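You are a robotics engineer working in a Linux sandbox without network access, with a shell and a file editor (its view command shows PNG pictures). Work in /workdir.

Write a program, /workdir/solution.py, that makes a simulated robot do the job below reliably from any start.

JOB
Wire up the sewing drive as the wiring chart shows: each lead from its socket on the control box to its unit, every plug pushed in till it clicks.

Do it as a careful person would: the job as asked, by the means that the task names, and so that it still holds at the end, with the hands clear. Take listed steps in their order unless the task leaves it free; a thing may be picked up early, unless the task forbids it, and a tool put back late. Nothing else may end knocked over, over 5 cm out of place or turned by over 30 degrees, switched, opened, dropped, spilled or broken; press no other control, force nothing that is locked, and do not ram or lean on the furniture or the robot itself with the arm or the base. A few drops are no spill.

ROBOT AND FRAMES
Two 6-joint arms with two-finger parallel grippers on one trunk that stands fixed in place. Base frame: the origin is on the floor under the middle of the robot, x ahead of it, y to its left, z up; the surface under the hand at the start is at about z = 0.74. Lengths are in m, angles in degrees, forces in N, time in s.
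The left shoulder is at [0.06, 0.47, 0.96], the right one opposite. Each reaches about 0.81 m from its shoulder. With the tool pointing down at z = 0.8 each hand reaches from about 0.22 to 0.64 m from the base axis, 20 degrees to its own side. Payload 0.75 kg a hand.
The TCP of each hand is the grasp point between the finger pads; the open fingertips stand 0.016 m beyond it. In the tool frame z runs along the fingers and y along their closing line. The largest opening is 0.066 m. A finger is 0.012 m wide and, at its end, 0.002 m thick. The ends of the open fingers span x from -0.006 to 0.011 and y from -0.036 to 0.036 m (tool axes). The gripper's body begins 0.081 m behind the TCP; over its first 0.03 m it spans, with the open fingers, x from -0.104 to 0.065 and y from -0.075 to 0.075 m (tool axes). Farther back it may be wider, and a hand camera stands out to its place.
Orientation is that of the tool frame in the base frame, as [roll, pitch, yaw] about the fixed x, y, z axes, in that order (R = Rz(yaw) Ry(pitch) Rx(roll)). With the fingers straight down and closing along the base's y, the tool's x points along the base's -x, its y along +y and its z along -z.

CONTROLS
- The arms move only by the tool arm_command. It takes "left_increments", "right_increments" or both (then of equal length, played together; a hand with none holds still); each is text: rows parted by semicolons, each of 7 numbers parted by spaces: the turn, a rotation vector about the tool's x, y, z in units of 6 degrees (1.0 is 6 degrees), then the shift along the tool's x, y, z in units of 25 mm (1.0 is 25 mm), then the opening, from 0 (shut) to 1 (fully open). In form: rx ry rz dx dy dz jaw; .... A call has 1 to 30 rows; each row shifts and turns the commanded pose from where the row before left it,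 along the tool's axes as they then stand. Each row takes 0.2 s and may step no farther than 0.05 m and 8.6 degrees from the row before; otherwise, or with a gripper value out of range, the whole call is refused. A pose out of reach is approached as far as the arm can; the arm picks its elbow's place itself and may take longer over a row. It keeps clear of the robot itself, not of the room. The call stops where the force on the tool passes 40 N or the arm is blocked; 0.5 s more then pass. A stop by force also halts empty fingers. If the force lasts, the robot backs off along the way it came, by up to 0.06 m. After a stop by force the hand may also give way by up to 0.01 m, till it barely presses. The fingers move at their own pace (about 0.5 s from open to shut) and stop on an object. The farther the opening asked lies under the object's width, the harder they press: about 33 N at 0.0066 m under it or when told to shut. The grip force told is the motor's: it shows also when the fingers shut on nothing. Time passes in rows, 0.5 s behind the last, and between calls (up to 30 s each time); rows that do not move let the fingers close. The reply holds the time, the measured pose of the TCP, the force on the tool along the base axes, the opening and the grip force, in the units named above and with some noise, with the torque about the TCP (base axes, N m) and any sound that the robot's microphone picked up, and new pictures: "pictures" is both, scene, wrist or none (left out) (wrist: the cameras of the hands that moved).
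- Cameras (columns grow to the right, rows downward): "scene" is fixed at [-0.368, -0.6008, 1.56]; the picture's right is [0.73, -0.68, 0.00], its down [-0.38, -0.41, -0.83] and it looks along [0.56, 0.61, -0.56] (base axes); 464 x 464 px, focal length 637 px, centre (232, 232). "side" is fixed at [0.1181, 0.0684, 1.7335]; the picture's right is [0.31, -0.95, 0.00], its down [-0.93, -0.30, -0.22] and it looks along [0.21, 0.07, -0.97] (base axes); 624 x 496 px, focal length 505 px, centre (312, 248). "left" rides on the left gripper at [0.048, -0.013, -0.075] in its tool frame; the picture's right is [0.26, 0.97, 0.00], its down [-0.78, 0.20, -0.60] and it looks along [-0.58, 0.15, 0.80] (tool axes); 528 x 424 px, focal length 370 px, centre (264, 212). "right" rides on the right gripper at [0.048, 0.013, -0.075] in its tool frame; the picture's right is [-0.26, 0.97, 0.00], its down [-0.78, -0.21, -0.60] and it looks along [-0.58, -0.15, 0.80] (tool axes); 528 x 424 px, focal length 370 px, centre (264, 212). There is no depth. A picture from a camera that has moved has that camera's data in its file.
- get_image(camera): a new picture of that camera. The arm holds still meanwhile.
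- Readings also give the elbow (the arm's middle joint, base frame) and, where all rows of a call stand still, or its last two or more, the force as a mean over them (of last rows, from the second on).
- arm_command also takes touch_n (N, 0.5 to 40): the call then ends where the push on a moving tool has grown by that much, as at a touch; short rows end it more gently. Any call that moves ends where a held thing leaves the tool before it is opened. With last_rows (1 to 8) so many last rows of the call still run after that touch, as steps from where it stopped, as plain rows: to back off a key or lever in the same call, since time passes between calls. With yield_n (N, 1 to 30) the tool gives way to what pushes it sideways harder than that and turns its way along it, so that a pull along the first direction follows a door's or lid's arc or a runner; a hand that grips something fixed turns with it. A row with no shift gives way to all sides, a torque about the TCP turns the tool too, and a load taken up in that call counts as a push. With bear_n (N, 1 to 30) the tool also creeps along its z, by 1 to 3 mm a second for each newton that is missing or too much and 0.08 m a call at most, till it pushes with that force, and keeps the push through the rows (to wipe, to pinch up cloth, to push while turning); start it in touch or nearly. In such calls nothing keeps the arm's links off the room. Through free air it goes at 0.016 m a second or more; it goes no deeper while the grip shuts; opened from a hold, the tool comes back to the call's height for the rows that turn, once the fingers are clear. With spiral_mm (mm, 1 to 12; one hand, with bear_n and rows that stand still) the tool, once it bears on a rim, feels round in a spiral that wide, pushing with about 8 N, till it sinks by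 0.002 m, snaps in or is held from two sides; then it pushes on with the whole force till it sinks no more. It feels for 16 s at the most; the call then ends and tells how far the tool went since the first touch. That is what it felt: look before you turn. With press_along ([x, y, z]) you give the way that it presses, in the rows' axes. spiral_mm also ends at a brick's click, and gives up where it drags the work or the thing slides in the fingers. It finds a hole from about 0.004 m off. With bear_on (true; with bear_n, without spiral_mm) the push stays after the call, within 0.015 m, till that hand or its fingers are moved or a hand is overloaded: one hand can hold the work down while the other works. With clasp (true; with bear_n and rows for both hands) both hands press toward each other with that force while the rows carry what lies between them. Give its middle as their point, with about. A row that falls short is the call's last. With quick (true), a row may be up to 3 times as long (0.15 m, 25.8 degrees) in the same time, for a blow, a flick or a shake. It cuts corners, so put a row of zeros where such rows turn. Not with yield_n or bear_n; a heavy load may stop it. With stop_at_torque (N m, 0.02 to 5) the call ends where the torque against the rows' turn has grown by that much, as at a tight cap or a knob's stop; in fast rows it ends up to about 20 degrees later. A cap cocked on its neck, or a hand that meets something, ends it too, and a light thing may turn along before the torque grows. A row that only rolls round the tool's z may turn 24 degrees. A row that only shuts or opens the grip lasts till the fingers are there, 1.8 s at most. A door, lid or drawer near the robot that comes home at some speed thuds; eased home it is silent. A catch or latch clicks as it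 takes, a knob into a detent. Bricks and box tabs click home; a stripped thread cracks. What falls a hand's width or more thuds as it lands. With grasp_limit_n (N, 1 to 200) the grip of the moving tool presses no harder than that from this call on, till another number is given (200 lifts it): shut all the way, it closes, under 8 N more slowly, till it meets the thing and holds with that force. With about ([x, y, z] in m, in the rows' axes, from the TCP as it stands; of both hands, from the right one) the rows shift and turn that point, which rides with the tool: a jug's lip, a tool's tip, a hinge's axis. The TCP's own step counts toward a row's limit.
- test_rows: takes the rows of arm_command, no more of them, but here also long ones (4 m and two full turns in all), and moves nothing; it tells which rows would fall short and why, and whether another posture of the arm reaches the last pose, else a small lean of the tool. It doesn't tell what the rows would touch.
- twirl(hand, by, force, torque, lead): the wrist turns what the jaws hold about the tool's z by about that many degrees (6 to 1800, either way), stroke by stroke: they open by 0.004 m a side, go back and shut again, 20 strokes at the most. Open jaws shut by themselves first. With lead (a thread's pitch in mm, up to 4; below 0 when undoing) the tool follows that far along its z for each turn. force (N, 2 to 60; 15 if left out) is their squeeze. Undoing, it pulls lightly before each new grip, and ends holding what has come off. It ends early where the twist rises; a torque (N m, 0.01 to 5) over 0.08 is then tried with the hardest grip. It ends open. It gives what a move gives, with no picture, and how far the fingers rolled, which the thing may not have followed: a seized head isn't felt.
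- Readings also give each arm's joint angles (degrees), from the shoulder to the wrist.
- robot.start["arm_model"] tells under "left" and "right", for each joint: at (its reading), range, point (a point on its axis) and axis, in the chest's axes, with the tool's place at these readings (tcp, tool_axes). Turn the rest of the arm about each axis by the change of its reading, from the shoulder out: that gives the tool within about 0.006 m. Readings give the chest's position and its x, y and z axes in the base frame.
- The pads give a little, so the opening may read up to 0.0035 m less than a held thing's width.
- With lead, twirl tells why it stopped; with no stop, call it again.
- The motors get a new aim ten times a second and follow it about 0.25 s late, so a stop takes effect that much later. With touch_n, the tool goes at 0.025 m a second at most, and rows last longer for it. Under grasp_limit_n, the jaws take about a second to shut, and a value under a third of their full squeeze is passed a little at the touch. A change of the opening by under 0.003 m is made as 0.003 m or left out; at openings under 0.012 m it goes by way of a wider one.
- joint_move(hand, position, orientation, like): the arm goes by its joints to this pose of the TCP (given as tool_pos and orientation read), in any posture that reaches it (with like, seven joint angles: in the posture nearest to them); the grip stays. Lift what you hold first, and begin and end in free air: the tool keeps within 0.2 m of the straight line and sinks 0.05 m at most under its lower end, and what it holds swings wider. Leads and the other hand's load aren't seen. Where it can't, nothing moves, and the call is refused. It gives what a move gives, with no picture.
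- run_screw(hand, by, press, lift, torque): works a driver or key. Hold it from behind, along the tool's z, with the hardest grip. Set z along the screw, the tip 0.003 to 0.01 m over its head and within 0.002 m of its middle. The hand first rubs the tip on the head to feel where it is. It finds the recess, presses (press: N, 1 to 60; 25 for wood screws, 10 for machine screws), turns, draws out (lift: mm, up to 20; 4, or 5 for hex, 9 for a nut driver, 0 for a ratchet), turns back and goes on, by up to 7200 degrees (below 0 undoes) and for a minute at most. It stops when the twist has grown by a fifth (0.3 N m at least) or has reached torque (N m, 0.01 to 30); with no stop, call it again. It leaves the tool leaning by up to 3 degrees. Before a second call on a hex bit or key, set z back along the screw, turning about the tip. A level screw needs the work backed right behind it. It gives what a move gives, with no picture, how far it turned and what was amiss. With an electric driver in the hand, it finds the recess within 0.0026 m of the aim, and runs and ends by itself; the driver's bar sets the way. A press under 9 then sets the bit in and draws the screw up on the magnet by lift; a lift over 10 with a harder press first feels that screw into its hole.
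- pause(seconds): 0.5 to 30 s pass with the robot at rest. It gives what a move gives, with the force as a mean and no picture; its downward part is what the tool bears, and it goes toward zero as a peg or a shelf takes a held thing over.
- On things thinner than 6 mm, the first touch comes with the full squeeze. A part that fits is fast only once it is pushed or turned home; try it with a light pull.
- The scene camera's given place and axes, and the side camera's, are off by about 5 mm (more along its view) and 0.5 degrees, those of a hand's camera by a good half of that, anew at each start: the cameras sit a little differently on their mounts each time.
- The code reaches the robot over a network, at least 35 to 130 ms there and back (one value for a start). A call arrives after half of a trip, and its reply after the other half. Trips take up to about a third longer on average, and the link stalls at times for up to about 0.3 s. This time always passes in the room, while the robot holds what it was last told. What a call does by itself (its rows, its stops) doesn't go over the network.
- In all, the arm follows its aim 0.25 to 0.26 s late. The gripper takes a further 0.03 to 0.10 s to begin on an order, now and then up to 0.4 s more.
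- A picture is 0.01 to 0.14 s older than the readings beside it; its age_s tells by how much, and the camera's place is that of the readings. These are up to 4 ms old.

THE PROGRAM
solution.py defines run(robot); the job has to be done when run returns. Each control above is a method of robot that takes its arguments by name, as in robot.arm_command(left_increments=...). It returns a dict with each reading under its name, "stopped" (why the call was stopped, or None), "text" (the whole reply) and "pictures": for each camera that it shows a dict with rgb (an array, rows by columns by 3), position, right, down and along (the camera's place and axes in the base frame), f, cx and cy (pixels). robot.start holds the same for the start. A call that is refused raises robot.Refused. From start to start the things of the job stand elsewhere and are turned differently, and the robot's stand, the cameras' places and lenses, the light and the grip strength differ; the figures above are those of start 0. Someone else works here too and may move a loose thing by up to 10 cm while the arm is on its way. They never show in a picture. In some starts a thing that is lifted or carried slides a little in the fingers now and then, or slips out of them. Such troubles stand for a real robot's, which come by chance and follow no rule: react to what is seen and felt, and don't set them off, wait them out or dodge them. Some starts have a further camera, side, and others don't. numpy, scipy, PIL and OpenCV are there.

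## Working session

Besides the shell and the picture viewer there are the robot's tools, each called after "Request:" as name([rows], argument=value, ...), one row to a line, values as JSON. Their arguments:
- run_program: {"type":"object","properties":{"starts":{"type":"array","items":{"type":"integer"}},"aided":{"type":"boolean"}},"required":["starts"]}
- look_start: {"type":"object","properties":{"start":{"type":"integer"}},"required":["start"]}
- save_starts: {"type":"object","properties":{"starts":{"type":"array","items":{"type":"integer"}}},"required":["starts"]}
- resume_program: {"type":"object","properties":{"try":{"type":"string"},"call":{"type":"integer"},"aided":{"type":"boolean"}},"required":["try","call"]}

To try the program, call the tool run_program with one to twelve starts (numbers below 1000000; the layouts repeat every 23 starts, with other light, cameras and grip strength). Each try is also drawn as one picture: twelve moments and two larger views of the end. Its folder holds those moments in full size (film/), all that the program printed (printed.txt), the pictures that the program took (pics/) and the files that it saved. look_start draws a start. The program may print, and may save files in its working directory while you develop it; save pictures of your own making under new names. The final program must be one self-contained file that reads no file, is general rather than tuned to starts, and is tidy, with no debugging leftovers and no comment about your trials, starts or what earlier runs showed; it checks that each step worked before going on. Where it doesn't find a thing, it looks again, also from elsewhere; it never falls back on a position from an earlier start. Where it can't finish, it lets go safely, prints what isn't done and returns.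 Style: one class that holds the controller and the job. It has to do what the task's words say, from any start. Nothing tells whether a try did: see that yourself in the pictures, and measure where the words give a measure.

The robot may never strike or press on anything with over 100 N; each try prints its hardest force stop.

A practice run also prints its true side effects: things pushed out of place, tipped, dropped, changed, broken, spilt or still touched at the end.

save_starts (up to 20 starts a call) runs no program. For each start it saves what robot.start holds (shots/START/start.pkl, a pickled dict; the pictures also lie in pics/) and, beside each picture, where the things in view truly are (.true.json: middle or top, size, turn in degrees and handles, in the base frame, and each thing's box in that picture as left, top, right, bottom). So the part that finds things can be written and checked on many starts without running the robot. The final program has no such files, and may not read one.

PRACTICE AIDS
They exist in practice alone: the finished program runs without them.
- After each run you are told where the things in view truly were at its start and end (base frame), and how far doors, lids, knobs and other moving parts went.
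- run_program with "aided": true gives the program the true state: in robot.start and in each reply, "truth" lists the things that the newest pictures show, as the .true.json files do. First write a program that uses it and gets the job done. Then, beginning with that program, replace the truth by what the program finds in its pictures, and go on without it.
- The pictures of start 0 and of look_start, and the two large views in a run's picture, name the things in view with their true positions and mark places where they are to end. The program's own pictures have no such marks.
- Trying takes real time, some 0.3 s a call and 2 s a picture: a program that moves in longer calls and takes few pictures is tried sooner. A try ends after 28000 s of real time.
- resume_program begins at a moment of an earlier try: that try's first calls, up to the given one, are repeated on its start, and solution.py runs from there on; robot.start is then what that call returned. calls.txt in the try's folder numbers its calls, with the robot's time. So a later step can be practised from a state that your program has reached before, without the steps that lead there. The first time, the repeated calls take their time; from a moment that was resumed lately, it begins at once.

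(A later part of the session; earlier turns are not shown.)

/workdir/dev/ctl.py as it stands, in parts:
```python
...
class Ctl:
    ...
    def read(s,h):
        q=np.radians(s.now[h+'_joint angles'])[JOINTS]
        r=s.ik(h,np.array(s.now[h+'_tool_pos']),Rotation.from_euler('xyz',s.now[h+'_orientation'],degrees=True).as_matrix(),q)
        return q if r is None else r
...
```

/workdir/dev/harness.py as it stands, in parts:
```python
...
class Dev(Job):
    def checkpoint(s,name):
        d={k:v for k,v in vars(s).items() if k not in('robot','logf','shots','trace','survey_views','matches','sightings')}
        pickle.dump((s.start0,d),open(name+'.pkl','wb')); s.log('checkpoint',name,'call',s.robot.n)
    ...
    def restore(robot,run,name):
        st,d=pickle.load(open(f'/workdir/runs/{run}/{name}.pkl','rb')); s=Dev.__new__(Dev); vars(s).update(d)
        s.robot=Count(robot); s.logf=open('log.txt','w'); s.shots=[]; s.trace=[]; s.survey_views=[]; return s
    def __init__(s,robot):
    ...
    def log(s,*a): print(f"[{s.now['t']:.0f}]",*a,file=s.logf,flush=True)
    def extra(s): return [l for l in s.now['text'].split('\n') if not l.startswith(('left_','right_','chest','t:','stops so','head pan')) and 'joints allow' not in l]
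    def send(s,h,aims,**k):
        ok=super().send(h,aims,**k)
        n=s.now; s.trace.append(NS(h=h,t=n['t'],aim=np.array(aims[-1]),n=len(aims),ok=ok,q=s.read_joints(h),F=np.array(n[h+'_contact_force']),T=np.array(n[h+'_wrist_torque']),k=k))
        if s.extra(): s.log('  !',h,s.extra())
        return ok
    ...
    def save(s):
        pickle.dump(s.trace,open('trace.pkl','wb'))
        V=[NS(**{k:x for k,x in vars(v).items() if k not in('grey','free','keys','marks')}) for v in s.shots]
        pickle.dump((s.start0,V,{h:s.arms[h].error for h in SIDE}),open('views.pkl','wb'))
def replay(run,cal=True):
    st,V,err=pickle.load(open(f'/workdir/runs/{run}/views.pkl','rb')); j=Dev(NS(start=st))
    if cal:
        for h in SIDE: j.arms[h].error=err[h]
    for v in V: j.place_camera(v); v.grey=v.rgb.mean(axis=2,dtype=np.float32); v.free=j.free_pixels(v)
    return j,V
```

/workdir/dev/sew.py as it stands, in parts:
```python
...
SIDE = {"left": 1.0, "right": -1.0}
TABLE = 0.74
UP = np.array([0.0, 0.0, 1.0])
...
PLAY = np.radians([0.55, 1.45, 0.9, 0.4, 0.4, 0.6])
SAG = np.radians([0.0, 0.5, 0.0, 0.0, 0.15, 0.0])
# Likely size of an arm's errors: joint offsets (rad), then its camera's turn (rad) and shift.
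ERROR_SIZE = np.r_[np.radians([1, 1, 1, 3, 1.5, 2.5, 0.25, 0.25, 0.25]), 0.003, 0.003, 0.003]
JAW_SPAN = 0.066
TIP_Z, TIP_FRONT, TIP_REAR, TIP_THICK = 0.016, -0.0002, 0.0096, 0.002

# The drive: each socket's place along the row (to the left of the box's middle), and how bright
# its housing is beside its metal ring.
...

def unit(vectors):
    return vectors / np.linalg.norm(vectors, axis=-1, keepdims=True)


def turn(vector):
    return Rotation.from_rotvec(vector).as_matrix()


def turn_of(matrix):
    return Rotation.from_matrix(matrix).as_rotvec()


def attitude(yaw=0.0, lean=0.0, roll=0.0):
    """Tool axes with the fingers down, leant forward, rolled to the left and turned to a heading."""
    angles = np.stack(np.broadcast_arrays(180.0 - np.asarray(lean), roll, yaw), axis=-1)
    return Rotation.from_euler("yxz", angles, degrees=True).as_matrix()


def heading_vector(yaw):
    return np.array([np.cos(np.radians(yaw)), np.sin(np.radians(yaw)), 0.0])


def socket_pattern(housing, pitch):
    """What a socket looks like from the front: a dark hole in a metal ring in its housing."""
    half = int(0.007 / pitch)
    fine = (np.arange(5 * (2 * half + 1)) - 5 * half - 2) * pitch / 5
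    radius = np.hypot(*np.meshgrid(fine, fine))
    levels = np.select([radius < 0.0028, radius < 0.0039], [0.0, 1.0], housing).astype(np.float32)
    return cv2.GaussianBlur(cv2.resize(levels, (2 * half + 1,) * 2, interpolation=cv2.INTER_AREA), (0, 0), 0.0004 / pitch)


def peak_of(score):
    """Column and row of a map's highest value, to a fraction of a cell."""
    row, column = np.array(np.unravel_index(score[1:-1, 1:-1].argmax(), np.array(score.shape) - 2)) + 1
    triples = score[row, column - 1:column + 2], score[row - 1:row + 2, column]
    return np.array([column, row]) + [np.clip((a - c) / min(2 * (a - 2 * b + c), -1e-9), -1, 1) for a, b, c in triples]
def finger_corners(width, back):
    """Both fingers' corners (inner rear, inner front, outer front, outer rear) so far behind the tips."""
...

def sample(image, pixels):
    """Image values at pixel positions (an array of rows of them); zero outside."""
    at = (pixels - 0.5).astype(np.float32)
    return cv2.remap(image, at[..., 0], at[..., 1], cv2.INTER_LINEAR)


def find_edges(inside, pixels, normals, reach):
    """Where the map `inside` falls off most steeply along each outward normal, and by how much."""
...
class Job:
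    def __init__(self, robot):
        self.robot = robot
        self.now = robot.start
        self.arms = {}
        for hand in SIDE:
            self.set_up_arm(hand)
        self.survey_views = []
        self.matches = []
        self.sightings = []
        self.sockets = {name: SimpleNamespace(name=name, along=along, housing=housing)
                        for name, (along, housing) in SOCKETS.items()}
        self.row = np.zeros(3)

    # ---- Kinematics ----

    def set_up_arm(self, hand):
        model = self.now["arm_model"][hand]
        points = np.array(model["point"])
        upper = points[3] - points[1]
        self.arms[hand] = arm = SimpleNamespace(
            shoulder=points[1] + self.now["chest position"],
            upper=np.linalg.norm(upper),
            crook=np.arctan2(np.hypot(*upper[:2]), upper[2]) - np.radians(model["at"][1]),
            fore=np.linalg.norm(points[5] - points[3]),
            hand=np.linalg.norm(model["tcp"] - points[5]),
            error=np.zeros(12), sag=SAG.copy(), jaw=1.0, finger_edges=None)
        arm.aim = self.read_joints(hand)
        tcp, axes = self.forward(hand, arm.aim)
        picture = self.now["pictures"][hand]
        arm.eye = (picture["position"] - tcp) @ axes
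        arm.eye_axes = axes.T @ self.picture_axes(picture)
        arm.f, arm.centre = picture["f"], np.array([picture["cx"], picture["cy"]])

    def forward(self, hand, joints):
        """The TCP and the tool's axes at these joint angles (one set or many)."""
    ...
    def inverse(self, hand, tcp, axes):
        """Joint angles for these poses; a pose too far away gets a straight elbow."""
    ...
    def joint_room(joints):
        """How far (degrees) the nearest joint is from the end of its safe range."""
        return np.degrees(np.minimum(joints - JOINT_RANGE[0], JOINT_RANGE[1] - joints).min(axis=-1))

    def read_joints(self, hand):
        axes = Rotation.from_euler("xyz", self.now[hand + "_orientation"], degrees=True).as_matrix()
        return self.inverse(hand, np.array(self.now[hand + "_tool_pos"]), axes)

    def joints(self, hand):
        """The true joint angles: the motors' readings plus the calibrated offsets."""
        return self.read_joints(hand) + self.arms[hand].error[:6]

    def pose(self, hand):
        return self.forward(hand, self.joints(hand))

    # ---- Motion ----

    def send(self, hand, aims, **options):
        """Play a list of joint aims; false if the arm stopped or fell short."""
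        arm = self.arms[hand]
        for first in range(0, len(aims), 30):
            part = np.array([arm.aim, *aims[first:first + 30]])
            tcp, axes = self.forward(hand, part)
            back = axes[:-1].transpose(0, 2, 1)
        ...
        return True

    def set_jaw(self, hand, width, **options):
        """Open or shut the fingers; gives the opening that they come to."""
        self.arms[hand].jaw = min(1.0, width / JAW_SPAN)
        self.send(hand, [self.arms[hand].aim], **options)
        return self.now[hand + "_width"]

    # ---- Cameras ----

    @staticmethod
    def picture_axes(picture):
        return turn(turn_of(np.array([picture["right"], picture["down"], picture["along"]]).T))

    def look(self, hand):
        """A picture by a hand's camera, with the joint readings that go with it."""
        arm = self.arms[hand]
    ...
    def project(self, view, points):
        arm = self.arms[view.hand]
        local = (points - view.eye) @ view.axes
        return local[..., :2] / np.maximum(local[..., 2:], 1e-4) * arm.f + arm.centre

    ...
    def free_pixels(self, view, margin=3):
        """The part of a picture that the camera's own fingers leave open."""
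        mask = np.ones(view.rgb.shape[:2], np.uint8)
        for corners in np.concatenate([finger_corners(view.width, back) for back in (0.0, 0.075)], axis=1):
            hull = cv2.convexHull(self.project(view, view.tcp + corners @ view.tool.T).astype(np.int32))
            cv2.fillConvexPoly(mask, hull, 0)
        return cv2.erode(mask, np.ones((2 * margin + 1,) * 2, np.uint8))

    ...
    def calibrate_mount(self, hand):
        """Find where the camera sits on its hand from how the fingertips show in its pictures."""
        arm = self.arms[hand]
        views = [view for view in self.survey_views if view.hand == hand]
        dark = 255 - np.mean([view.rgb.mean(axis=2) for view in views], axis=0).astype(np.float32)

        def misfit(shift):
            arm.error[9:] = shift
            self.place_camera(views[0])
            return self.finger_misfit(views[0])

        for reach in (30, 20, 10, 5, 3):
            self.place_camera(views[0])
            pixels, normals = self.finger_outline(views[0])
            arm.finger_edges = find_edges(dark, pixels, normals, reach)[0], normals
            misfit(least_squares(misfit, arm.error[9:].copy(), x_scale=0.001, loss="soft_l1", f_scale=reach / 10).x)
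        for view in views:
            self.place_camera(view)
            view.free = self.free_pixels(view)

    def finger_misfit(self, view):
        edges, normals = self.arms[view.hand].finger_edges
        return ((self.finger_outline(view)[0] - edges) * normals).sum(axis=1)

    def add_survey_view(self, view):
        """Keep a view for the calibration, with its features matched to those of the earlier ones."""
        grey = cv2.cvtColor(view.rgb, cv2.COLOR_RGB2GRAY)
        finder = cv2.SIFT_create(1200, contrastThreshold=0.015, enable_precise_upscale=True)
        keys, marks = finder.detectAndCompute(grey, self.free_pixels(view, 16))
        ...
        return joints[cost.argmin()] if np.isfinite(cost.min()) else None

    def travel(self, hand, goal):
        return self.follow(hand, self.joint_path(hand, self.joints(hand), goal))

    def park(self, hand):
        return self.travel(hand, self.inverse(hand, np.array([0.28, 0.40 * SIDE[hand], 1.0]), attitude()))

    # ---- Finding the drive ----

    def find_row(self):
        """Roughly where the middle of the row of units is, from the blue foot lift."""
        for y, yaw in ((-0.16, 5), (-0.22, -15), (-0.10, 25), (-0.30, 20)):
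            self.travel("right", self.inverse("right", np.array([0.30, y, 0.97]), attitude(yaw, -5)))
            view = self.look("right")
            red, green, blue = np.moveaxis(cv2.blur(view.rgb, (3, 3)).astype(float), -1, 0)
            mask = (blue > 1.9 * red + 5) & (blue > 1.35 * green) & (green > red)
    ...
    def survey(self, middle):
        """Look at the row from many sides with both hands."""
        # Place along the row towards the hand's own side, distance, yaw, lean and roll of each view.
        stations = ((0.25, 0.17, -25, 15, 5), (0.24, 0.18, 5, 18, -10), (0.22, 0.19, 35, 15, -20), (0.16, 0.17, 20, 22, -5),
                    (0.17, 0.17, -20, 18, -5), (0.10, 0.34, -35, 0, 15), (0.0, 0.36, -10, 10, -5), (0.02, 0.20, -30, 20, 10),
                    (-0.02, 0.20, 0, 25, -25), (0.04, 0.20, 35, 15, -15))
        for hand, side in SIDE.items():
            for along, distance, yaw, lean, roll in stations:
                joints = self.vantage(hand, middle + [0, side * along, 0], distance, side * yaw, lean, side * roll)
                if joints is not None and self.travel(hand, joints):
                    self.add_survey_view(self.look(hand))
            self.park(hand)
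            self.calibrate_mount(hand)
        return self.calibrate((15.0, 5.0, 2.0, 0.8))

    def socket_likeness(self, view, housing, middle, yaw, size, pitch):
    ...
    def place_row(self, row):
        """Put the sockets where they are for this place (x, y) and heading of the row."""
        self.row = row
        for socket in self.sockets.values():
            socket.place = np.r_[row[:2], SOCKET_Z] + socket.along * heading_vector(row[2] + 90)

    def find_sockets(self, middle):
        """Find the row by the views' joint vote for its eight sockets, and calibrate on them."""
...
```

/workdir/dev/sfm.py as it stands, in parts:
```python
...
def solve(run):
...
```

```bash
cd /workdir/dev && cp sew.py sew_v1.py && python3 - <<'E'
s=open('sew.py').read()
a=s.index('# The drive: each socket'); b=s.index('def unit(')
s=s[:a]+'''# The gripper behind the fingers, as boxes in the tool's frame: rail, hand camera, front housing, wrist.
GRIPPER = (((-0.03, 0.018), (-0.075, 0.075), (-0.10, -0.072)), ((0.035, 0.065), (-0.03, 0.03), (-0.095, -0.07)),
           ((-0.12, -0.06), (-0.03, 0.03), (-0.14, -0.095)), ((-0.04, 0.03), (-0.03, 0.03), (-0.23, -0.13)))

# The wiring chart, and each lead's hue (degrees) and saturation.
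WIRING = {"green": ("A", "FOOT LIFT"), "red": ("B", "MOTOR"), "yellow": ("C", "TREADLE"), "purple": ("D", "LAMP")}
HUES = {"green": (148, 0.45), "red": (-3, 0.68), "yellow": (50, 0.67), "purple": (262, 0.46)}

# The drive: each socket's place along the row (to the left of the box's middle), and how bright
# its housing is beside its metal ring.
SOCKET_Z = TABLE + 0.042
SOCKETS = {"A": (0.063, 1.6), "B": (0.021, 1.6), "C": (-0.021, 1.6), "D": (-0.063, 1.6),
           "MOTOR": (0.25, 0.0), "TREADLE": (0.16, 0.65), "FOOT LIFT": (-0.16, 0.28), "LAMP": (-0.25, 1.8)}
# What stands on the table, as boxes in the row's frame (into the faces, to the left, top): the control
# box, the chart, the neighbouring workplace, and each unit's housing, knob and feet.
FIXTURES = [(0.0, 0.10, -0.088, 0.088, 0.85), (0.085, 0.5, -0.5, 0.5, 0.87), (0.12, 0.5, -0.5, 0.9, 1.02), (-0.5, 0.5, 0.36, 0.9, 0.80)] + [
    (near, 0.06, along - half, along + half, top) for along in (-0.25, -0.16, 0.16, 0.25)
    for near, half, top in ((0.0, 0.025, 0.812), (0.01, 0.02, 0.875), (0.01, 0.04, 0.75))]

# A plug: the radius of its coloured body and of its black relief along its axis, from its middle.
BODY = ((-0.014, 0.006), (-0.012, 0.0075), (0.0163, 0.0075), (0.017, 0.0068))
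RELIEF = ((-0.026, 0.003), (-0.014, 0.0048))
PIN_TIP, PIN_LENGTH, PLUG_RADIUS = 0.026, 0.009, 0.0075
PLUG_Z = TABLE + PLUG_RADIUS
CORD_REACH = 0.29

# The top view of the table: 1 mm cells, x down the rows and y along the columns.
MAP_CORNER, MAP_SHAPE = np.array([0.15, -0.55, PLUG_Z]), (450, 1100)


'''+s[b:]
s=s.replace('''SAG = np.radians([0.0, 0.5, 0.0, 0.0, 0.15, 0.0])
''','''SAG = np.radians([0.0, 0.5, 0.0, 0.0, 0.15, 0.0])
# The joints' stiffness (N m per rad), and how far the waist may lag before the arm counts as blocked.
STIFFNESS = np.array([70.0, 250.0, 210.0, 40.0, 120.0, 15.0])
WAIST_LAG = np.radians(7.2)
''')
s=s.replace('''def heading_vector(yaw):
    return np.array([np.cos(np.radians(yaw)), np.sin(np.radians(yaw)), 0.0])
''','''def heading_vector(yaw):
    return np.stack(np.broadcast_arrays(np.cos(np.radians(yaw)), np.sin(np.radians(yaw)), 0.0), axis=-1)


def heading_of(vector):
    return np.degrees(np.arctan2(vector[..., 1], vector[..., 0]))


def options(*ranges):
    """All combinations of the values, as one array for each range."""
    return np.array(list(product(*ranges)), float).T


def turned(axes, points):
    """Each point turned by its axes."""
    return (axes @ points[..., None])[..., 0]
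''')
s=s.replace('''def sample(image''','''def gripper_points(width):
    """Points all over the gripper, in the tool's frame."""
    fingers = [finger_corners(width, back).reshape(-1, 3) for back in np.arange(0.0, 0.073, 0.008)]
    return np.vstack(fingers + [options(x, np.linspace(*y, 5), z).T for x, y, z in GRIPPER])


def plug_points(plug, shape):
    """Rings of points on a part of a plug."""
    side = unit(np.cross(plug.axis, UP))
    angles = np.linspace(0, 2 * np.pi, 32, endpoint=False)[:, None]
    ring = np.cos(angles) * side + np.sin(angles) * np.cross(side, plug.axis)
    return np.vstack([plug.centre + along * plug.axis + radius * ring for along, radius in shape])


def map_pixels(points):
    return (points - MAP_CORNER)[..., 1::-1] * 1000 + 0.5


def fill_hull(mask, pixels, value):
    cv2.fillConvexPoly(mask, cv2.convexHull(np.clip(pixels, -1e4, 1e4).astype(np.int32)), value)


def sample(image''')
s=s.replace('''            hull = cv2.convexHull(self.project(view, view.tcp + corners @ view.tool.T).astype(np.int32))
            cv2.fillConvexPoly(mask, hull, 0)
''','''            fill_hull(mask, self.project(view, view.tcp + corners @ view.tool.T), 0)
''')
s=s.replace("error=np.zeros(12), sag=SAG.copy(), jaw=1.0, finger_edges=None)","error=np.zeros(12), sag=SAG.copy(), play=PLAY.copy(), jaw=1.0, finger_edges=None, white=None, held=None)")
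s=s.replace("SimpleNamespace(name=name, along=along, housing=housing)","SimpleNamespace(name=name, along=along, housing=housing, wired=False)")
s=s.replace('''        self.row = np.zeros(3)
''','''        self.row = np.zeros(3)
        self.plugs = []
        self.cords = {colour: np.zeros(MAP_SHAPE, np.float32) for colour in WIRING}
        self.setbacks = []
''')
a=s.index('    # ---- Motion ----'); b=s.index('    # ---- Cameras ----')
s=s[:a]+'''    def place_of(self, hand, point):
        """Where a point that rides with the tool is."""
        tcp, axes = self.pose(hand)
        return tcp + axes @ point

    def jacobian(self, hand, point):
        """How a point that rides with the tool moves with each joint."""
        tcp, axes = self.forward(hand, self.joints(hand) + np.vstack([np.zeros(6), 1e-4 * np.eye(6)]))
        places = tcp + axes @ point
        return (places[1:] - places[0]).T / 1e-4

    # ---- Motion ----

    def send(self, hand, aims):
        """Play a list of joint aims; false if the arm stopped or fell short."""
        arm = self.arms[hand]
        aims = np.vstack([self.joint_path(hand, start, goal, 0.045, 8.0) for start, goal in zip([arm.aim, *aims], aims)])
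        for first in range(0, len(aims), 30):
            part = np.array([arm.aim, *aims[first:first + 30]])
            tcp, axes = self.forward(hand, part)
            back = axes[:-1].transpose(0, 2, 1)
            turns = np.degrees(turn_of(back @ axes[1:])) / 6.0
            shifts = turned(back, np.diff(tcp, axis=0)) / 0.025
            rows = "; ".join(" ".join(f"{v:.5f}" for v in (*a, *b, arm.jaw)) for a, b in zip(turns, shifts))
            self.now = self.robot.arm_command(**{hand + "_increments": rows})
            if self.now["stopped"] or "out of reach" in self.now["text"]:
                arm.aim, arm.sag = self.read_joints(hand), SAG.copy()
                return False
            arm.aim = part[-1]
        return True

    def follow(self, hand, path):
        """Go along a path of true joint angles, aiming ahead by each joint's dead band."""
        arm = self.arms[hand]
        aim, passed, way, aims = arm.aim, self.joints(hand), np.zeros(6), []
        for joints in path:
            moving = np.abs(joints - passed) > np.radians([0.025, 0.025, 0.04, 0.15, 0.15, 0.2])
            way = np.where(moving, np.sign(joints - passed), way)
            passed = np.where(moving, joints, passed)
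            aim = np.where(moving, joints - arm.error[:6] - arm.sag + way * arm.play / 2, aim)
            aims.append(aim)
        if not self.send(hand, aims):
            return False
        arm.sag = np.where(way != 0, self.read_joints(hand) - arm.aim + way * arm.play / 2, arm.sag)
        return True

    def measure_play(self, hand):
        """Rock all joints to and fro to learn their dead bands."""
        arm, lags = self.arms[hand], []
        middle = self.read_joints(hand)
        for way in (1, -1, 1, -1):
            if not self.send(hand, np.linspace(arm.aim, middle + way * np.radians(2.0), 4)[1:]):
                return
            lags.append(way * (arm.aim - self.read_joints(hand)))
        arm.play = np.clip(np.sum(lags, axis=0) / 2, 0.5 * PLAY, 1.7 * PLAY)
        arm.sag = lags[-1] - arm.play / 2

    def straight_path(self, hand, start, tcp, axes, step):
        """Joint angles along the straight line from a posture to a pose."""
        here, facing = self.forward(hand, start)
        twist = turn_of(facing.T @ axes)
        count = int(max(np.linalg.norm(tcp - here) / step, np.linalg.norm(twist) / np.radians(6.0))) + 1
        share = np.arange(1, count + 1)[:, None] / count
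        return self.inverse(hand, here + share * (tcp - here), facing @ turn(share * twist))

    def joint_path(self, hand, start, goal, step=0.03, degrees=6.0):
        """Joint angles evenly between two postures, close enough together to be rows."""
        tcp, axes = self.forward(hand, np.linspace(start, goal, 11))
        shift = np.linalg.norm(np.diff(tcp, axis=0), axis=1).max()
        twist = np.linalg.norm(turn_of(axes[:-1].transpose(0, 2, 1) @ axes[1:]), axis=1).max()
        return np.linspace(start, goal, int(10 * max(shift / step, twist / np.radians(degrees))) + 2)[1:]

    def move(self, hand, tcp, axes, step=0.012):
        """Go straight to a pose."""
        return self.follow(hand, self.straight_path(hand, self.joints(hand), tcp, axes, step))

    def shift(self, hand, *offsets):
        """Go straight by each of these offsets in turn."""
        tcp, axes = self.pose(hand)
        path = [self.joints(hand)]
        for goal in tcp + np.cumsum(offsets, axis=0):
            path.extend(self.straight_path(hand, path[-1], goal, axes, 0.012))
        return self.follow(hand, path[1:])

    def steer(self, hand, point, goal):
        """One fine step that brings a point that rides with the tool onto its goal, by the three large joints."""
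        change = np.linalg.solve(self.jacobian(hand, point)[:, :3], goal - self.place_of(hand, point))
        return self.follow(hand, [self.joints(hand) + np.r_[change, 0, 0, 0]])

    def set_jaw(self, hand, width):
        """Open or shut the fingers; gives the opening that they come to."""
        self.arms[hand].jaw = min(1.0, width / JAW_SPAN)
        self.send(hand, [self.arms[hand].aim])
        return self.now[hand + "_width"]

    def clearance(self, tcp, axes, points):
        """For each pose, the least gap between these points of the tool and the drive with its plugs."""
        places = (tcp[:, None] + points @ axes.transpose(0, 2, 1) - [*self.row[:2], 0]) @ turn(UP * np.radians(self.row[2]))
        boxes = [([near, right, 0], [far, left, top], 0.0) for near, far, right, left, top in FIXTURES]
        boxes += [([-0.035, socket.along, SOCKET_Z], [0, socket.along, SOCKET_Z], PLUG_RADIUS)
                  for socket in self.sockets.values() if socket.wired]
        return np.min([np.linalg.norm(places - np.clip(places, low, high), axis=-1).min(axis=1) - radius
                       for low, high, radius in boxes], axis=0)

    def travel(self, hand, goal):
        """Go to a posture through free air, by a detour upwards and backwards if the direct way is too tight."""
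        start, held = self.joints(hand), self.arms[hand].held
        points = gripper_points(self.now[hand + "_width"])
        if held:
            points = np.vstack([points, plug_points(held, BODY + ((PIN_TIP, 0.003),))[::8]])
        tcp, axes = self.forward(hand, np.array([start, goal]))
        ways = []
        for back, up in ((0, 0), (0.02, 0.01), (0, 0.03), (0.03, 0.04), (0.06, 0.03), (0.02, 0.08), (0.07, 0.08), (0.05, 0.13)):
            stops = [start, *self.inverse(hand, tcp + [-back, 0, up], axes), goal] if up else [start, goal]
            path = np.vstack([self.joint_path(hand, *ends, 0.02 if held else 0.03) for ends in zip(stops, stops[1:])])
            places, facings = self.forward(hand, np.vstack([start, path]))
            gaps = (places[:, None] + points @ facings.transpose(0, 2, 1))[..., 2].min(axis=1) - TABLE - 0.02
            if self.sightings:
                gaps = np.minimum(gaps, self.clearance(places, facings, points))
            spare = min(gaps.min() - min(0.015, gaps[0] - 0.002, gaps[-1] - 0.002), 0.0)
            ways.append((spare + 0.002 * min(self.joint_room(path).min() + 5, 0.0), path))
            if ways[-1][0] == 0:
                break
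        return self.follow(hand, max(ways, key=lambda way: way[0])[1])

    def park(self, hand):
        return self.travel(hand, self.inverse(hand, np.array([0.28, 0.36 * SIDE[hand], 1.02]), attitude()))

'''+s[b:]
a=s.index('    def travel(self, hand, goal):\n        return self.follow'); b=s.index('    # ---- Finding the drive')
s=s[:a]+s[b:]
s=s.replace('''                    self.add_survey_view(self.look(hand))
            self.park(hand)
''','''                    self.add_survey_view(self.look(hand))
            if self.travel(hand, self.inverse(hand, np.array([0.38, 0.15 * side, 0.88]), attitude(0, 20))):
                self.measure_play(hand)
            self.park(hand)
''')
s=s.replace('''            view.free = self.free_pixels(view)

    def finger_misfit''','''            view.free = self.free_pixels(view)

    def calibrate_white(self, hand):
        """Take the colour of the table in front of the drive for the camera's white."""
        spots = np.r_[self.row[:2], TABLE] + options(np.arange(-0.15, -0.02, 0.005), np.arange(-0.25, 0.25, 0.005), [0]).T
        colours = [sample(view.rgb, pixels)[sample(view.free, pixels) > 0] for view in self.survey_views if view.hand == hand
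                   for pixels in [self.project(view, spots[None])]]
        self.arms[hand].white = np.median(np.vstack(colours), axis=0).astype(np.float32)

    def finger_misfit''')
s+='''
    # ---- Finding the plugs ----

    def look_at_leads(self, hand):
        """A view with how strongly each pixel shows each lead's colour, and how bright it is."""
        view = self.look(hand)
        self.add_tints(view)
        return view

    def add_tints(self, view):
        rgb = view.rgb / self.arms[view.hand].white
        chroma = rgb @ np.exp(2j * np.pi / 3 * np.arange(3))
        view.bright, view.tints = rgb.max(axis=2), {}
        for colour, (hue, saturation) in HUES.items():
            own = chroma * np.exp(-1j * np.radians(hue))
            view.tints[colour] = (np.maximum(own.real - 2 * np.abs(own.imag), 0) / saturation).astype(np.float32)

    def seated_plug(self, colour, socket):
        inward = heading_vector(self.row[2])
        return SimpleNamespace(colour=colour, centre=socket.place - (PIN_TIP - PIN_LENGTH) * inward, axis=inward)

    def loose_plugs(self, view, cords):
        """The plugs that a view shows on the table; enters the cords that it shows in the top views."""
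        cells = MAP_CORNER + np.dstack([*np.indices(MAP_SHAPE), np.zeros(MAP_SHAPE)]) * 0.001
        pixels = self.project(view, cells)
        seen = sample(view.free, pixels) * ((cells[..., :2] - self.row[:2]) @ heading_vector(self.row[2])[:2] < 0.03) > 0
        dark = np.clip((0.62 - sample(view.bright, pixels)) / 0.25, 0, 1) * seen
        plugs = []
        for colour, names in WIRING.items():
            share = np.clip(1.5 * view.tints[colour] / (view.bright + 0.05) - 0.15, 0, 1)
            cords[colour][seen] = sample(share, pixels)[seen]
            for name in names:
                if self.sockets[name].wired:
                    fill_hull(share, self.project(view, plug_points(self.seated_plug(colour, self.sockets[name]), BODY)), 0)
            plugs += self.match_plugs(colour, sample(share, pixels) * seen, dark)
        return [plug for plug in plugs if self.fit_plug(plug, [view], UP, PLUG_Z, 0.001)]

    @staticmethod
    def match_plugs(colour, share, dark):
        """Spots of a top view with a coloured body of a plug's size and a dark relief behind it."""
        thick = np.argwhere(cv2.blur(share, (11, 11))[::2, ::2] > 0.62) * 2
        if not len(thick):
            return []
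        yaws = np.arange(0.0, 360.0, 10.0)
        spots = MAP_CORNER + np.c_[thick, np.zeros(len(thick))][:900] * 0.001

        def mean_over(image, along, across):
            along, across = options(along, across)[..., None, None] * 0.001
            points = spots[:, None, None] + along * heading_vector(yaws) + across * heading_vector(yaws + 90)
            return sample(image, map_pixels(points).reshape(len(spots), -1, 2)).reshape(points.shape[:3]).mean(axis=1)

        score = (mean_over(share, range(-10, 16, 6), (-5, 0, 5)) - 0.6 * mean_over(share, range(-10, 16, 6), (-11, 11))
                 - 0.4 * mean_over(share, (-19, 22), (-5, 0, 5)) + 0.5 * mean_over(dark * (1 - share), (-23, -20, -17), (-1.5, 1.5)))
        plugs = []
        while score.max() > 0.85:
            spot, yaw = np.unravel_index(score.argmax(), score.shape)
            plugs.append(SimpleNamespace(colour=colour, centre=spots[spot], axis=heading_vector(yaws[yaw]), score=score.max()))
            score[np.linalg.norm(spots - spots[spot], axis=1) < 0.014] = 0
        return plugs

    def outline(self, view, plug, shape, count):
        """Points of a part of a plug that lie evenly along its outline in a view, and the outward normals there."""
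        corners = plug_points(plug, shape)
        pixels = self.project(view, corners)
        ring = cv2.convexHull(pixels.astype(np.float32), returnPoints=False)[:, 0]
        ring = np.r_[ring, ring[0]]
        sides = np.diff(pixels[ring], axis=0)
        run = np.r_[0, np.cumsum(np.linalg.norm(sides, axis=1))]
        share, side = np.modf(np.interp(np.linspace(0, run[-1], count, endpoint=False), run, np.arange(len(run))))
        side = side.astype(int)
        points = corners[ring[side]] + share[:, None] * np.diff(corners[ring], axis=0)[side]
        return points, unit(sides[side, ::-1] * [1, -1])

    def plug_edges(self, view, plug, reach):
        """The plug's outline points in open sight, their normals, the edges found near them and which are clear."""
        reach = max(2, round(reach * self.arms[view.hand].f / np.linalg.norm(plug.centre - view.eye)))
        parts = [(BODY, view.tints[plug.colour], 70), (RELIEF, -view.bright, 30)]
        if (view.eye - plug.centre) @ plug.axis < RELIEF[1][0]:
            parts.reverse()
        free, found = view.free.copy(), []
        for shape, inside, count in parts:
            points, normals = self.outline(view, plug, shape, count)
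            pixels = self.project(view, points)
            edges, strength = find_edges(inside, pixels, normals, reach)
            open_sight = sample(free, pixels[None])[0] > 0
            found.append([values[open_sight] for values in (points, normals, edges, strength > 0.06)])
            fill_hull(free, pixels + normals, 0)
        return [np.concatenate(values) for values in zip(*found)]

    def fit_plug(self, plug, views, normal, level, slack):
        """Fit a plug, known to lie about in a given plane, to its outlines in the views; false if it doesn't match them."""
        for reach in (0.005, 0.003, 0.002, 0.001, 0.001):
            found = [self.plug_edges(view, plug, reach) for view in views]
            sizes = [np.linalg.norm(plug.centre - view.eye) / self.arms[view.hand].f for view in views]

            def misses(change):
                moved = turn(change[3:])
                return [((self.project(view, plug.centre + change[:3] + (points - plug.centre) @ moved.T) - edges) * normals).sum(axis=1)
                        for view, (points, normals, edges, _) in zip(views, found)]

            def misfit(change):
                plane = ((plug.centre + change[:3]) @ normal - level) / slack, turn(change[3:]) @ plug.axis @ normal * 0.025 / slack
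                pixels = [(scale / 2 * np.sign(miss) * np.sqrt(np.log1p((miss / scale)**2)))[clear] for miss, (*_, clear), size
                          in zip(misses(change), found, sizes) for scale in [max(0.7, 0.3 * reach / size)]]
                return np.concatenate([*pixels, plane, change / [0.005, 0.005, 0.005, 0.2, 0.2, 0.2]])

            change = least_squares(misfit, np.zeros(6), x_scale=[0.001] * 3 + [0.04] * 3, max_nfev=8).x
            plug.match = min(((np.abs(miss) < max(1.0, 0.0006 / size)) & clear).sum() / max(len(miss), 45)
                             for miss, (*_, clear), size in zip(misses(change), found, sizes))
            plug.centre, plug.axis = plug.centre + change[:3], turn(change[3:]) @ plug.axis
        return plug.match > 0.5

    def scan_table(self, thorough=False):
        """Look over the table with both hands for the loose plugs and the cords."""
        stations = [(0.29, 0.30, 0, 0), (0.29, 0.10, 0, 0)]
        if thorough:
            stations += [(0.26, 0.06, -25, -22), (0.34, 0.16, 20, -12), (0.25, 0.24, 0, -25), (0.33, 0.38, -15, -12)]
        sighted = []
        for cords in self.cords.values():
            cords[:] = 0
        for hand, side in SIDE.items():
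            for x, y, yaw, lean in stations:
                place = np.array([x, side * y + 0.4 * self.row[1], 1.03])
                if self.travel(hand, self.inverse(hand, place, attitude(side * yaw, lean))):
                    sighted += self.loose_plugs(self.look_at_leads(hand), self.cords)
            self.park(hand)
        self.plugs = []
        for plug in sorted(sighted, key=lambda plug: -plug.score - plug.match):
            alike = [other for other in self.plugs if other.colour == plug.colour]
            if len(alike) < len(self.open_sockets(plug.colour)) and all(np.linalg.norm(other.centre - plug.centre) > 0.014 for other in alike):
                self.plugs.append(plug)

    def open_sockets(self, colour):
        return [self.sockets[name] for name in WIRING[colour] if not self.sockets[name].wired]
'''
open('sew.py','w').write(s)
h=open('harness.py').read()
h=h.replace("def send(s,h,aims,**k):\n        ok=super().send(h,aims,**k)","def send(s,h,aims):\n        ok=super().send(h,aims); k=None")
h=h.replace("'grey','free','keys','marks'","'grey','free','keys','marks','tints','bright'")
h=h.replace("{h:s.arms[h].error for h in SIDE})","{h:s.arms[h].error for h in SIDE}|dict(row=s.row,white={h:s.arms[h].white for h in SIDE}))")
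h=h.replace("        for h in SIDE: j.arms[h].error=err[h]\n","""        for h in SIDE: j.arms[h].error=err[h]
        if 'row' in err:
            j.place_row(err['row']); j.sightings=[1]
            for h in SIDE: j.arms[h].white=err['white'][h]
""")
h=h.replace("s.trace=[]; s.survey_views=[];","s.trace=[]; s.survey_views=[]; s.sightings=[1];")
open('harness.py','w').write(h)
E
grep -n "sightings=\[1\]" harness.py; cat > ../solution.py <<'E'
import sys,os
sys.path.insert(0,'/workdir/dev')
from harness import *
def run(robot):
    j=Dev(robot)
    try:
        for h in SIDE: j.park(h)
        m=j.find_row(); j.log('row',m); j.park('right')
        j.log(j.survey(m),j.find_sockets(m),j.row)
        for h in SIDE: j.calibrate_white(h); a=j.arms[h]; j.log(h,np.degrees(a.error[:9]).round(2),a.error[9:]*1e3,np.degrees(a.play).round(2),a.white)
        j.checkpoint('cal')
        t=time.process_time(); j.scan_table(True); j.log('cpu',time.process_time()-t)
        for p in j.plugs: j.log(p.colour,p.centre,heading_of(p.axis),p.score,p.match)
    finally: j.save()
E
```

```text
19:        s.robot=Count(robot); s.logf=open('log.txt','w'); s.shots=[]; s.trace=[]; s.survey_views=[]; s.sightings=[1]; return s
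42:            j.place_row(err['row']); j.sightings=[1]
```

Request:
run_program(starts=[0,1], aided=true)

```text
start 0: the program ran to its end; ended at 112 s after 82 calls; force stops 0; side effects: none; picture: runs/019_start0/film.png
truly, at the start (base frame, m): red lead middle [0.286, 0.145, 0.743]; red plug middle [0.375, 0.224, 0.747], turned -73.0 degrees; red plug middle [0.404, 0.128, 0.747], turned -73.0 degrees; yellow lead middle [0.297, 0.316, 0.743]; yellow plug middle [0.38, 0.402, 0.747], turned -69.0 degrees; yellow plug middle [0.416, 0.309, 0.747], turned -69.0 degrees; green lead middle [0.281, -0.197, 0.743]; green plug middle [0.344, -0.095, 0.747], turned -57.0 degrees; green plug middle [0.399, -0.179, 0.747], turned -57.0 degrees; purple lead middle [0.341, -0.034, 0.743]; purple plug middle [0.403, 0.063, 0.747], turned -53.0 degrees; purple plug middle [0.463, -0.016, 0.747], turned -53.0 degrees; wiring chart middle [0.674, 0.103, 0.873], turned -88.0 degrees; keeper nut middle [0.404, 0.477, 0.749], turned -90.0 degrees; guide roller middle [0.254, 0.487, 0.747], turned -90.0 degrees; keeper plate middle [0.325, 0.513, 0.744], turned -90.0 degrees
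truly, at the end (base frame, m): red lead middle [0.286, 0.145, 0.743]; red plug middle [0.375, 0.224, 0.747], turned -73.0 degrees; red plug middle [0.404, 0.128, 0.747], turned -73.0 degrees; yellow lead middle [0.297, 0.316, 0.743]; yellow plug middle [0.38, 0.402, 0.747], turned -69.0 degrees; yellow plug middle [0.416, 0.309, 0.747], turned -69.0 degrees; green lead middle [0.281, -0.197, 0.743]; green plug middle [0.344, -0.095, 0.747], turned -57.0 degrees; green plug middle [0.399, -0.179, 0.747], turned -57.0 degrees; purple lead middle [0.341, -0.034, 0.743]; purple plug middle [0.403, 0.063, 0.747], turned -53.0 degrees; purple plug middle [0.463, -0.016, 0.747], turned -53.0 degrees; guide roller middle [0.254, 0.487, 0.747], turned -90.0 degrees; keeper nut middle [0.404, 0.477, 0.749], turned -90.0 degrees; keeper plate middle [0.325, 0.513, 0.744], turned -90.0 degrees; guide roller middle [0.254, 0.545, 0.747], turned -90.0 degrees

start 1: the program ran to its end; ended at 114 s after 83 calls; force stops 0; side effects: none; picture: runs/019_start1/film.png
truly, at the start (base frame, m): red lead middle [0.33, -0.071, 0.743]; red plug middle [0.417, 0.009, 0.747], turned -71.0 degrees; red plug middle [0.447, -0.082, 0.747], turned -69.0 degrees; yellow lead middle [0.293, 0.195, 0.743]; yellow plug middle [0.365, 0.291, 0.747], turned -62.0 degrees; yellow plug middle [0.412, 0.202, 0.747], turned -62.0 degrees; green lead middle [0.342, -0.294, 0.743]; green plug middle [0.415, -0.2, 0.747], turned -63.0 degrees; green plug middle [0.461, -0.289, 0.747], turned -63.0 degrees; purple lead middle [0.305, -0.161, 0.747]; purple plug middle [0.393, -0.088, 0.747], turned 144.0 degrees; purple plug middle [0.388, -0.158, 0.748], turned 75.0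 degrees; keeper nut middle [0.404, 0.377, 0.749], turned -90.0 degrees; guide roller middle [0.254, 0.387, 0.747], turned -90.0 degrees; keeper plate middle [0.325, 0.413, 0.744], turned -90.0 degrees; keeper nut middle [0.404, 0.433, 0.749], turned -90.0 degrees
truly, at the end (base frame, m): red lead middle [0.33, -0.071, 0.743]; red plug middle [0.417, 0.009, 0.747], turned -71.0 degrees; red plug middle [0.447, -0.082, 0.747], turned -69.0 degrees; yellow lead middle [0.293, 0.195, 0.743]; yellow plug middle [0.365, 0.291, 0.747], turned -62.0 degrees; yellow plug middle [0.412, 0.202, 0.747], turned -62.0 degrees; green lead middle [0.342, -0.294, 0.743]; green plug middle [0.415, -0.2, 0.747], turned -63.0 degrees; green plug middle [0.461, -0.289, 0.747], turned -63.0 degrees; purple lead middle [0.305, -0.161, 0.747]; purple plug middle [0.393, -0.088, 0.747], turned 144.0 degrees; purple plug middle [0.388, -0.158, 0.748], turned 75.0 degrees; guide roller middle [0.254, 0.387, 0.747], turned -90.0 degrees; guide roller middle [0.254, 0.445, 0.747], turned -90.0 degrees; keeper plate middle [0.325, 0.413, 0.744], turned -90.0 degrees; black lock pin middle [0.365, 0.503, 0.771], turned -90.0 degrees
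```

```bash
cd /workdir; cat runs/019_start0/log.txt runs/019_start1/log.txt
```

```text
[7] row [0.4898 0.0908 0.785 ]
[71] True True [0.5002 0.1044 0.5897]
[71] left [-1.17 -0.09  0.14  4.66  0.23 -2.93 -0.31  0.06  0.28] [0.1642 1.9877 1.3439] [0.34 1.45 0.95 0.39 0.2  0.57] [142. 139. 121.]
[71] right [ 0.53 -0.18  0.05  0.   -1.8   0.84  0.08 -0.15 -0.26] [-1.9946  3.3194  7.0229] [0.43 1.29 1.05 0.68 0.51 0.3 ] [142. 141. 126.]
[71] checkpoint cal call 57
[105]   ! right ['right hand out of reach, approached as far as the arm can: row 7 (row 7: joint 5 at its end (1 is at the shoulder); short by 0.004 m and 5.0 degrees)']
[112] cpu 2.4568448770000018
[112] yellow [0.4153 0.3108 0.7474] 21.189897731336693 1.4611404 1.0
[112] purple [0.4038 0.0667 0.7474] 37.59165018605007 1.4711344 0.9777777777777777
[112] yellow [0.3785 0.4042 0.7474] 21.642494355903015 1.4822788 0.9662921348314607
[112] red [0.4045 0.1314 0.7474] 17.189011725708394 1.4814593 0.9659090909090909
[112] red [0.3757 0.2263 0.7475] 17.201927088614617 1.4373777 1.0
[112] purple [ 0.4651 -0.0129  0.7474] 36.91763593252425 1.4697483 0.9666666666666667
[112] green [ 0.4035 -0.1753  0.7474] 33.29604704186627 1.4392313 0.9010989010989011
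[112] green [ 0.348  -0.0919  0.7473] 33.46335337185506 1.4546192 0.8681318681318682
[7] row [0.5008 0.007  0.785 ]
[72] True True [ 0.4971 -0.0077 -0.889 ]
[72] left [ 0.09  0.02 -0.1  -2.   -1.25  5.2  -0.18 -0.01  0.31] [-2.0749  1.2502  0.7456] [0.46 1.6  0.71 0.32 0.49 1.01] [161. 147. 132.]
[72] right [-0.9  -0.47  0.41  0.79  1.97  0.39 -0.32 -0.22 -0.13] [-0.1841  2.8186  1.9162] [0.64 1.55 1.01 0.54 0.37 0.48] [176. 164. 145.]
[72] checkpoint cal call 57
[114] cpu 2.701993526999999
[114] red [0.4143 0.0032 0.7474] 18.342511511481902 1.4923751 0.9659090909090909
[114] red [ 0.4433 -0.0879  0.7474] 19.771518823930947 1.4770241 0.9662921348314607
[114] yellow [0.3669 0.2834 0.7474] 27.051627320417772 1.4835259 0.9444444444444444
[114] purple [ 0.3821 -0.1651  0.7474] -14.677812632897382 1.4568751 0.9662921348314607
[114] purple [ 0.3883 -0.0971  0.7474] 51.828389000247434 1.4609913 0.9555555555555556
[114] yellow [0.4131 0.1945 0.7474] 27.52065238451229 1.4745857 0.9325842696629213
[114] green [ 0.4104 -0.2077  0.7474] 25.40709604119932 1.3738551 0.8444444444444444
[114] green [ 0.4554 -0.2966  0.7474] 25.16172948811344 1.4412314 0.7528089887640449
```

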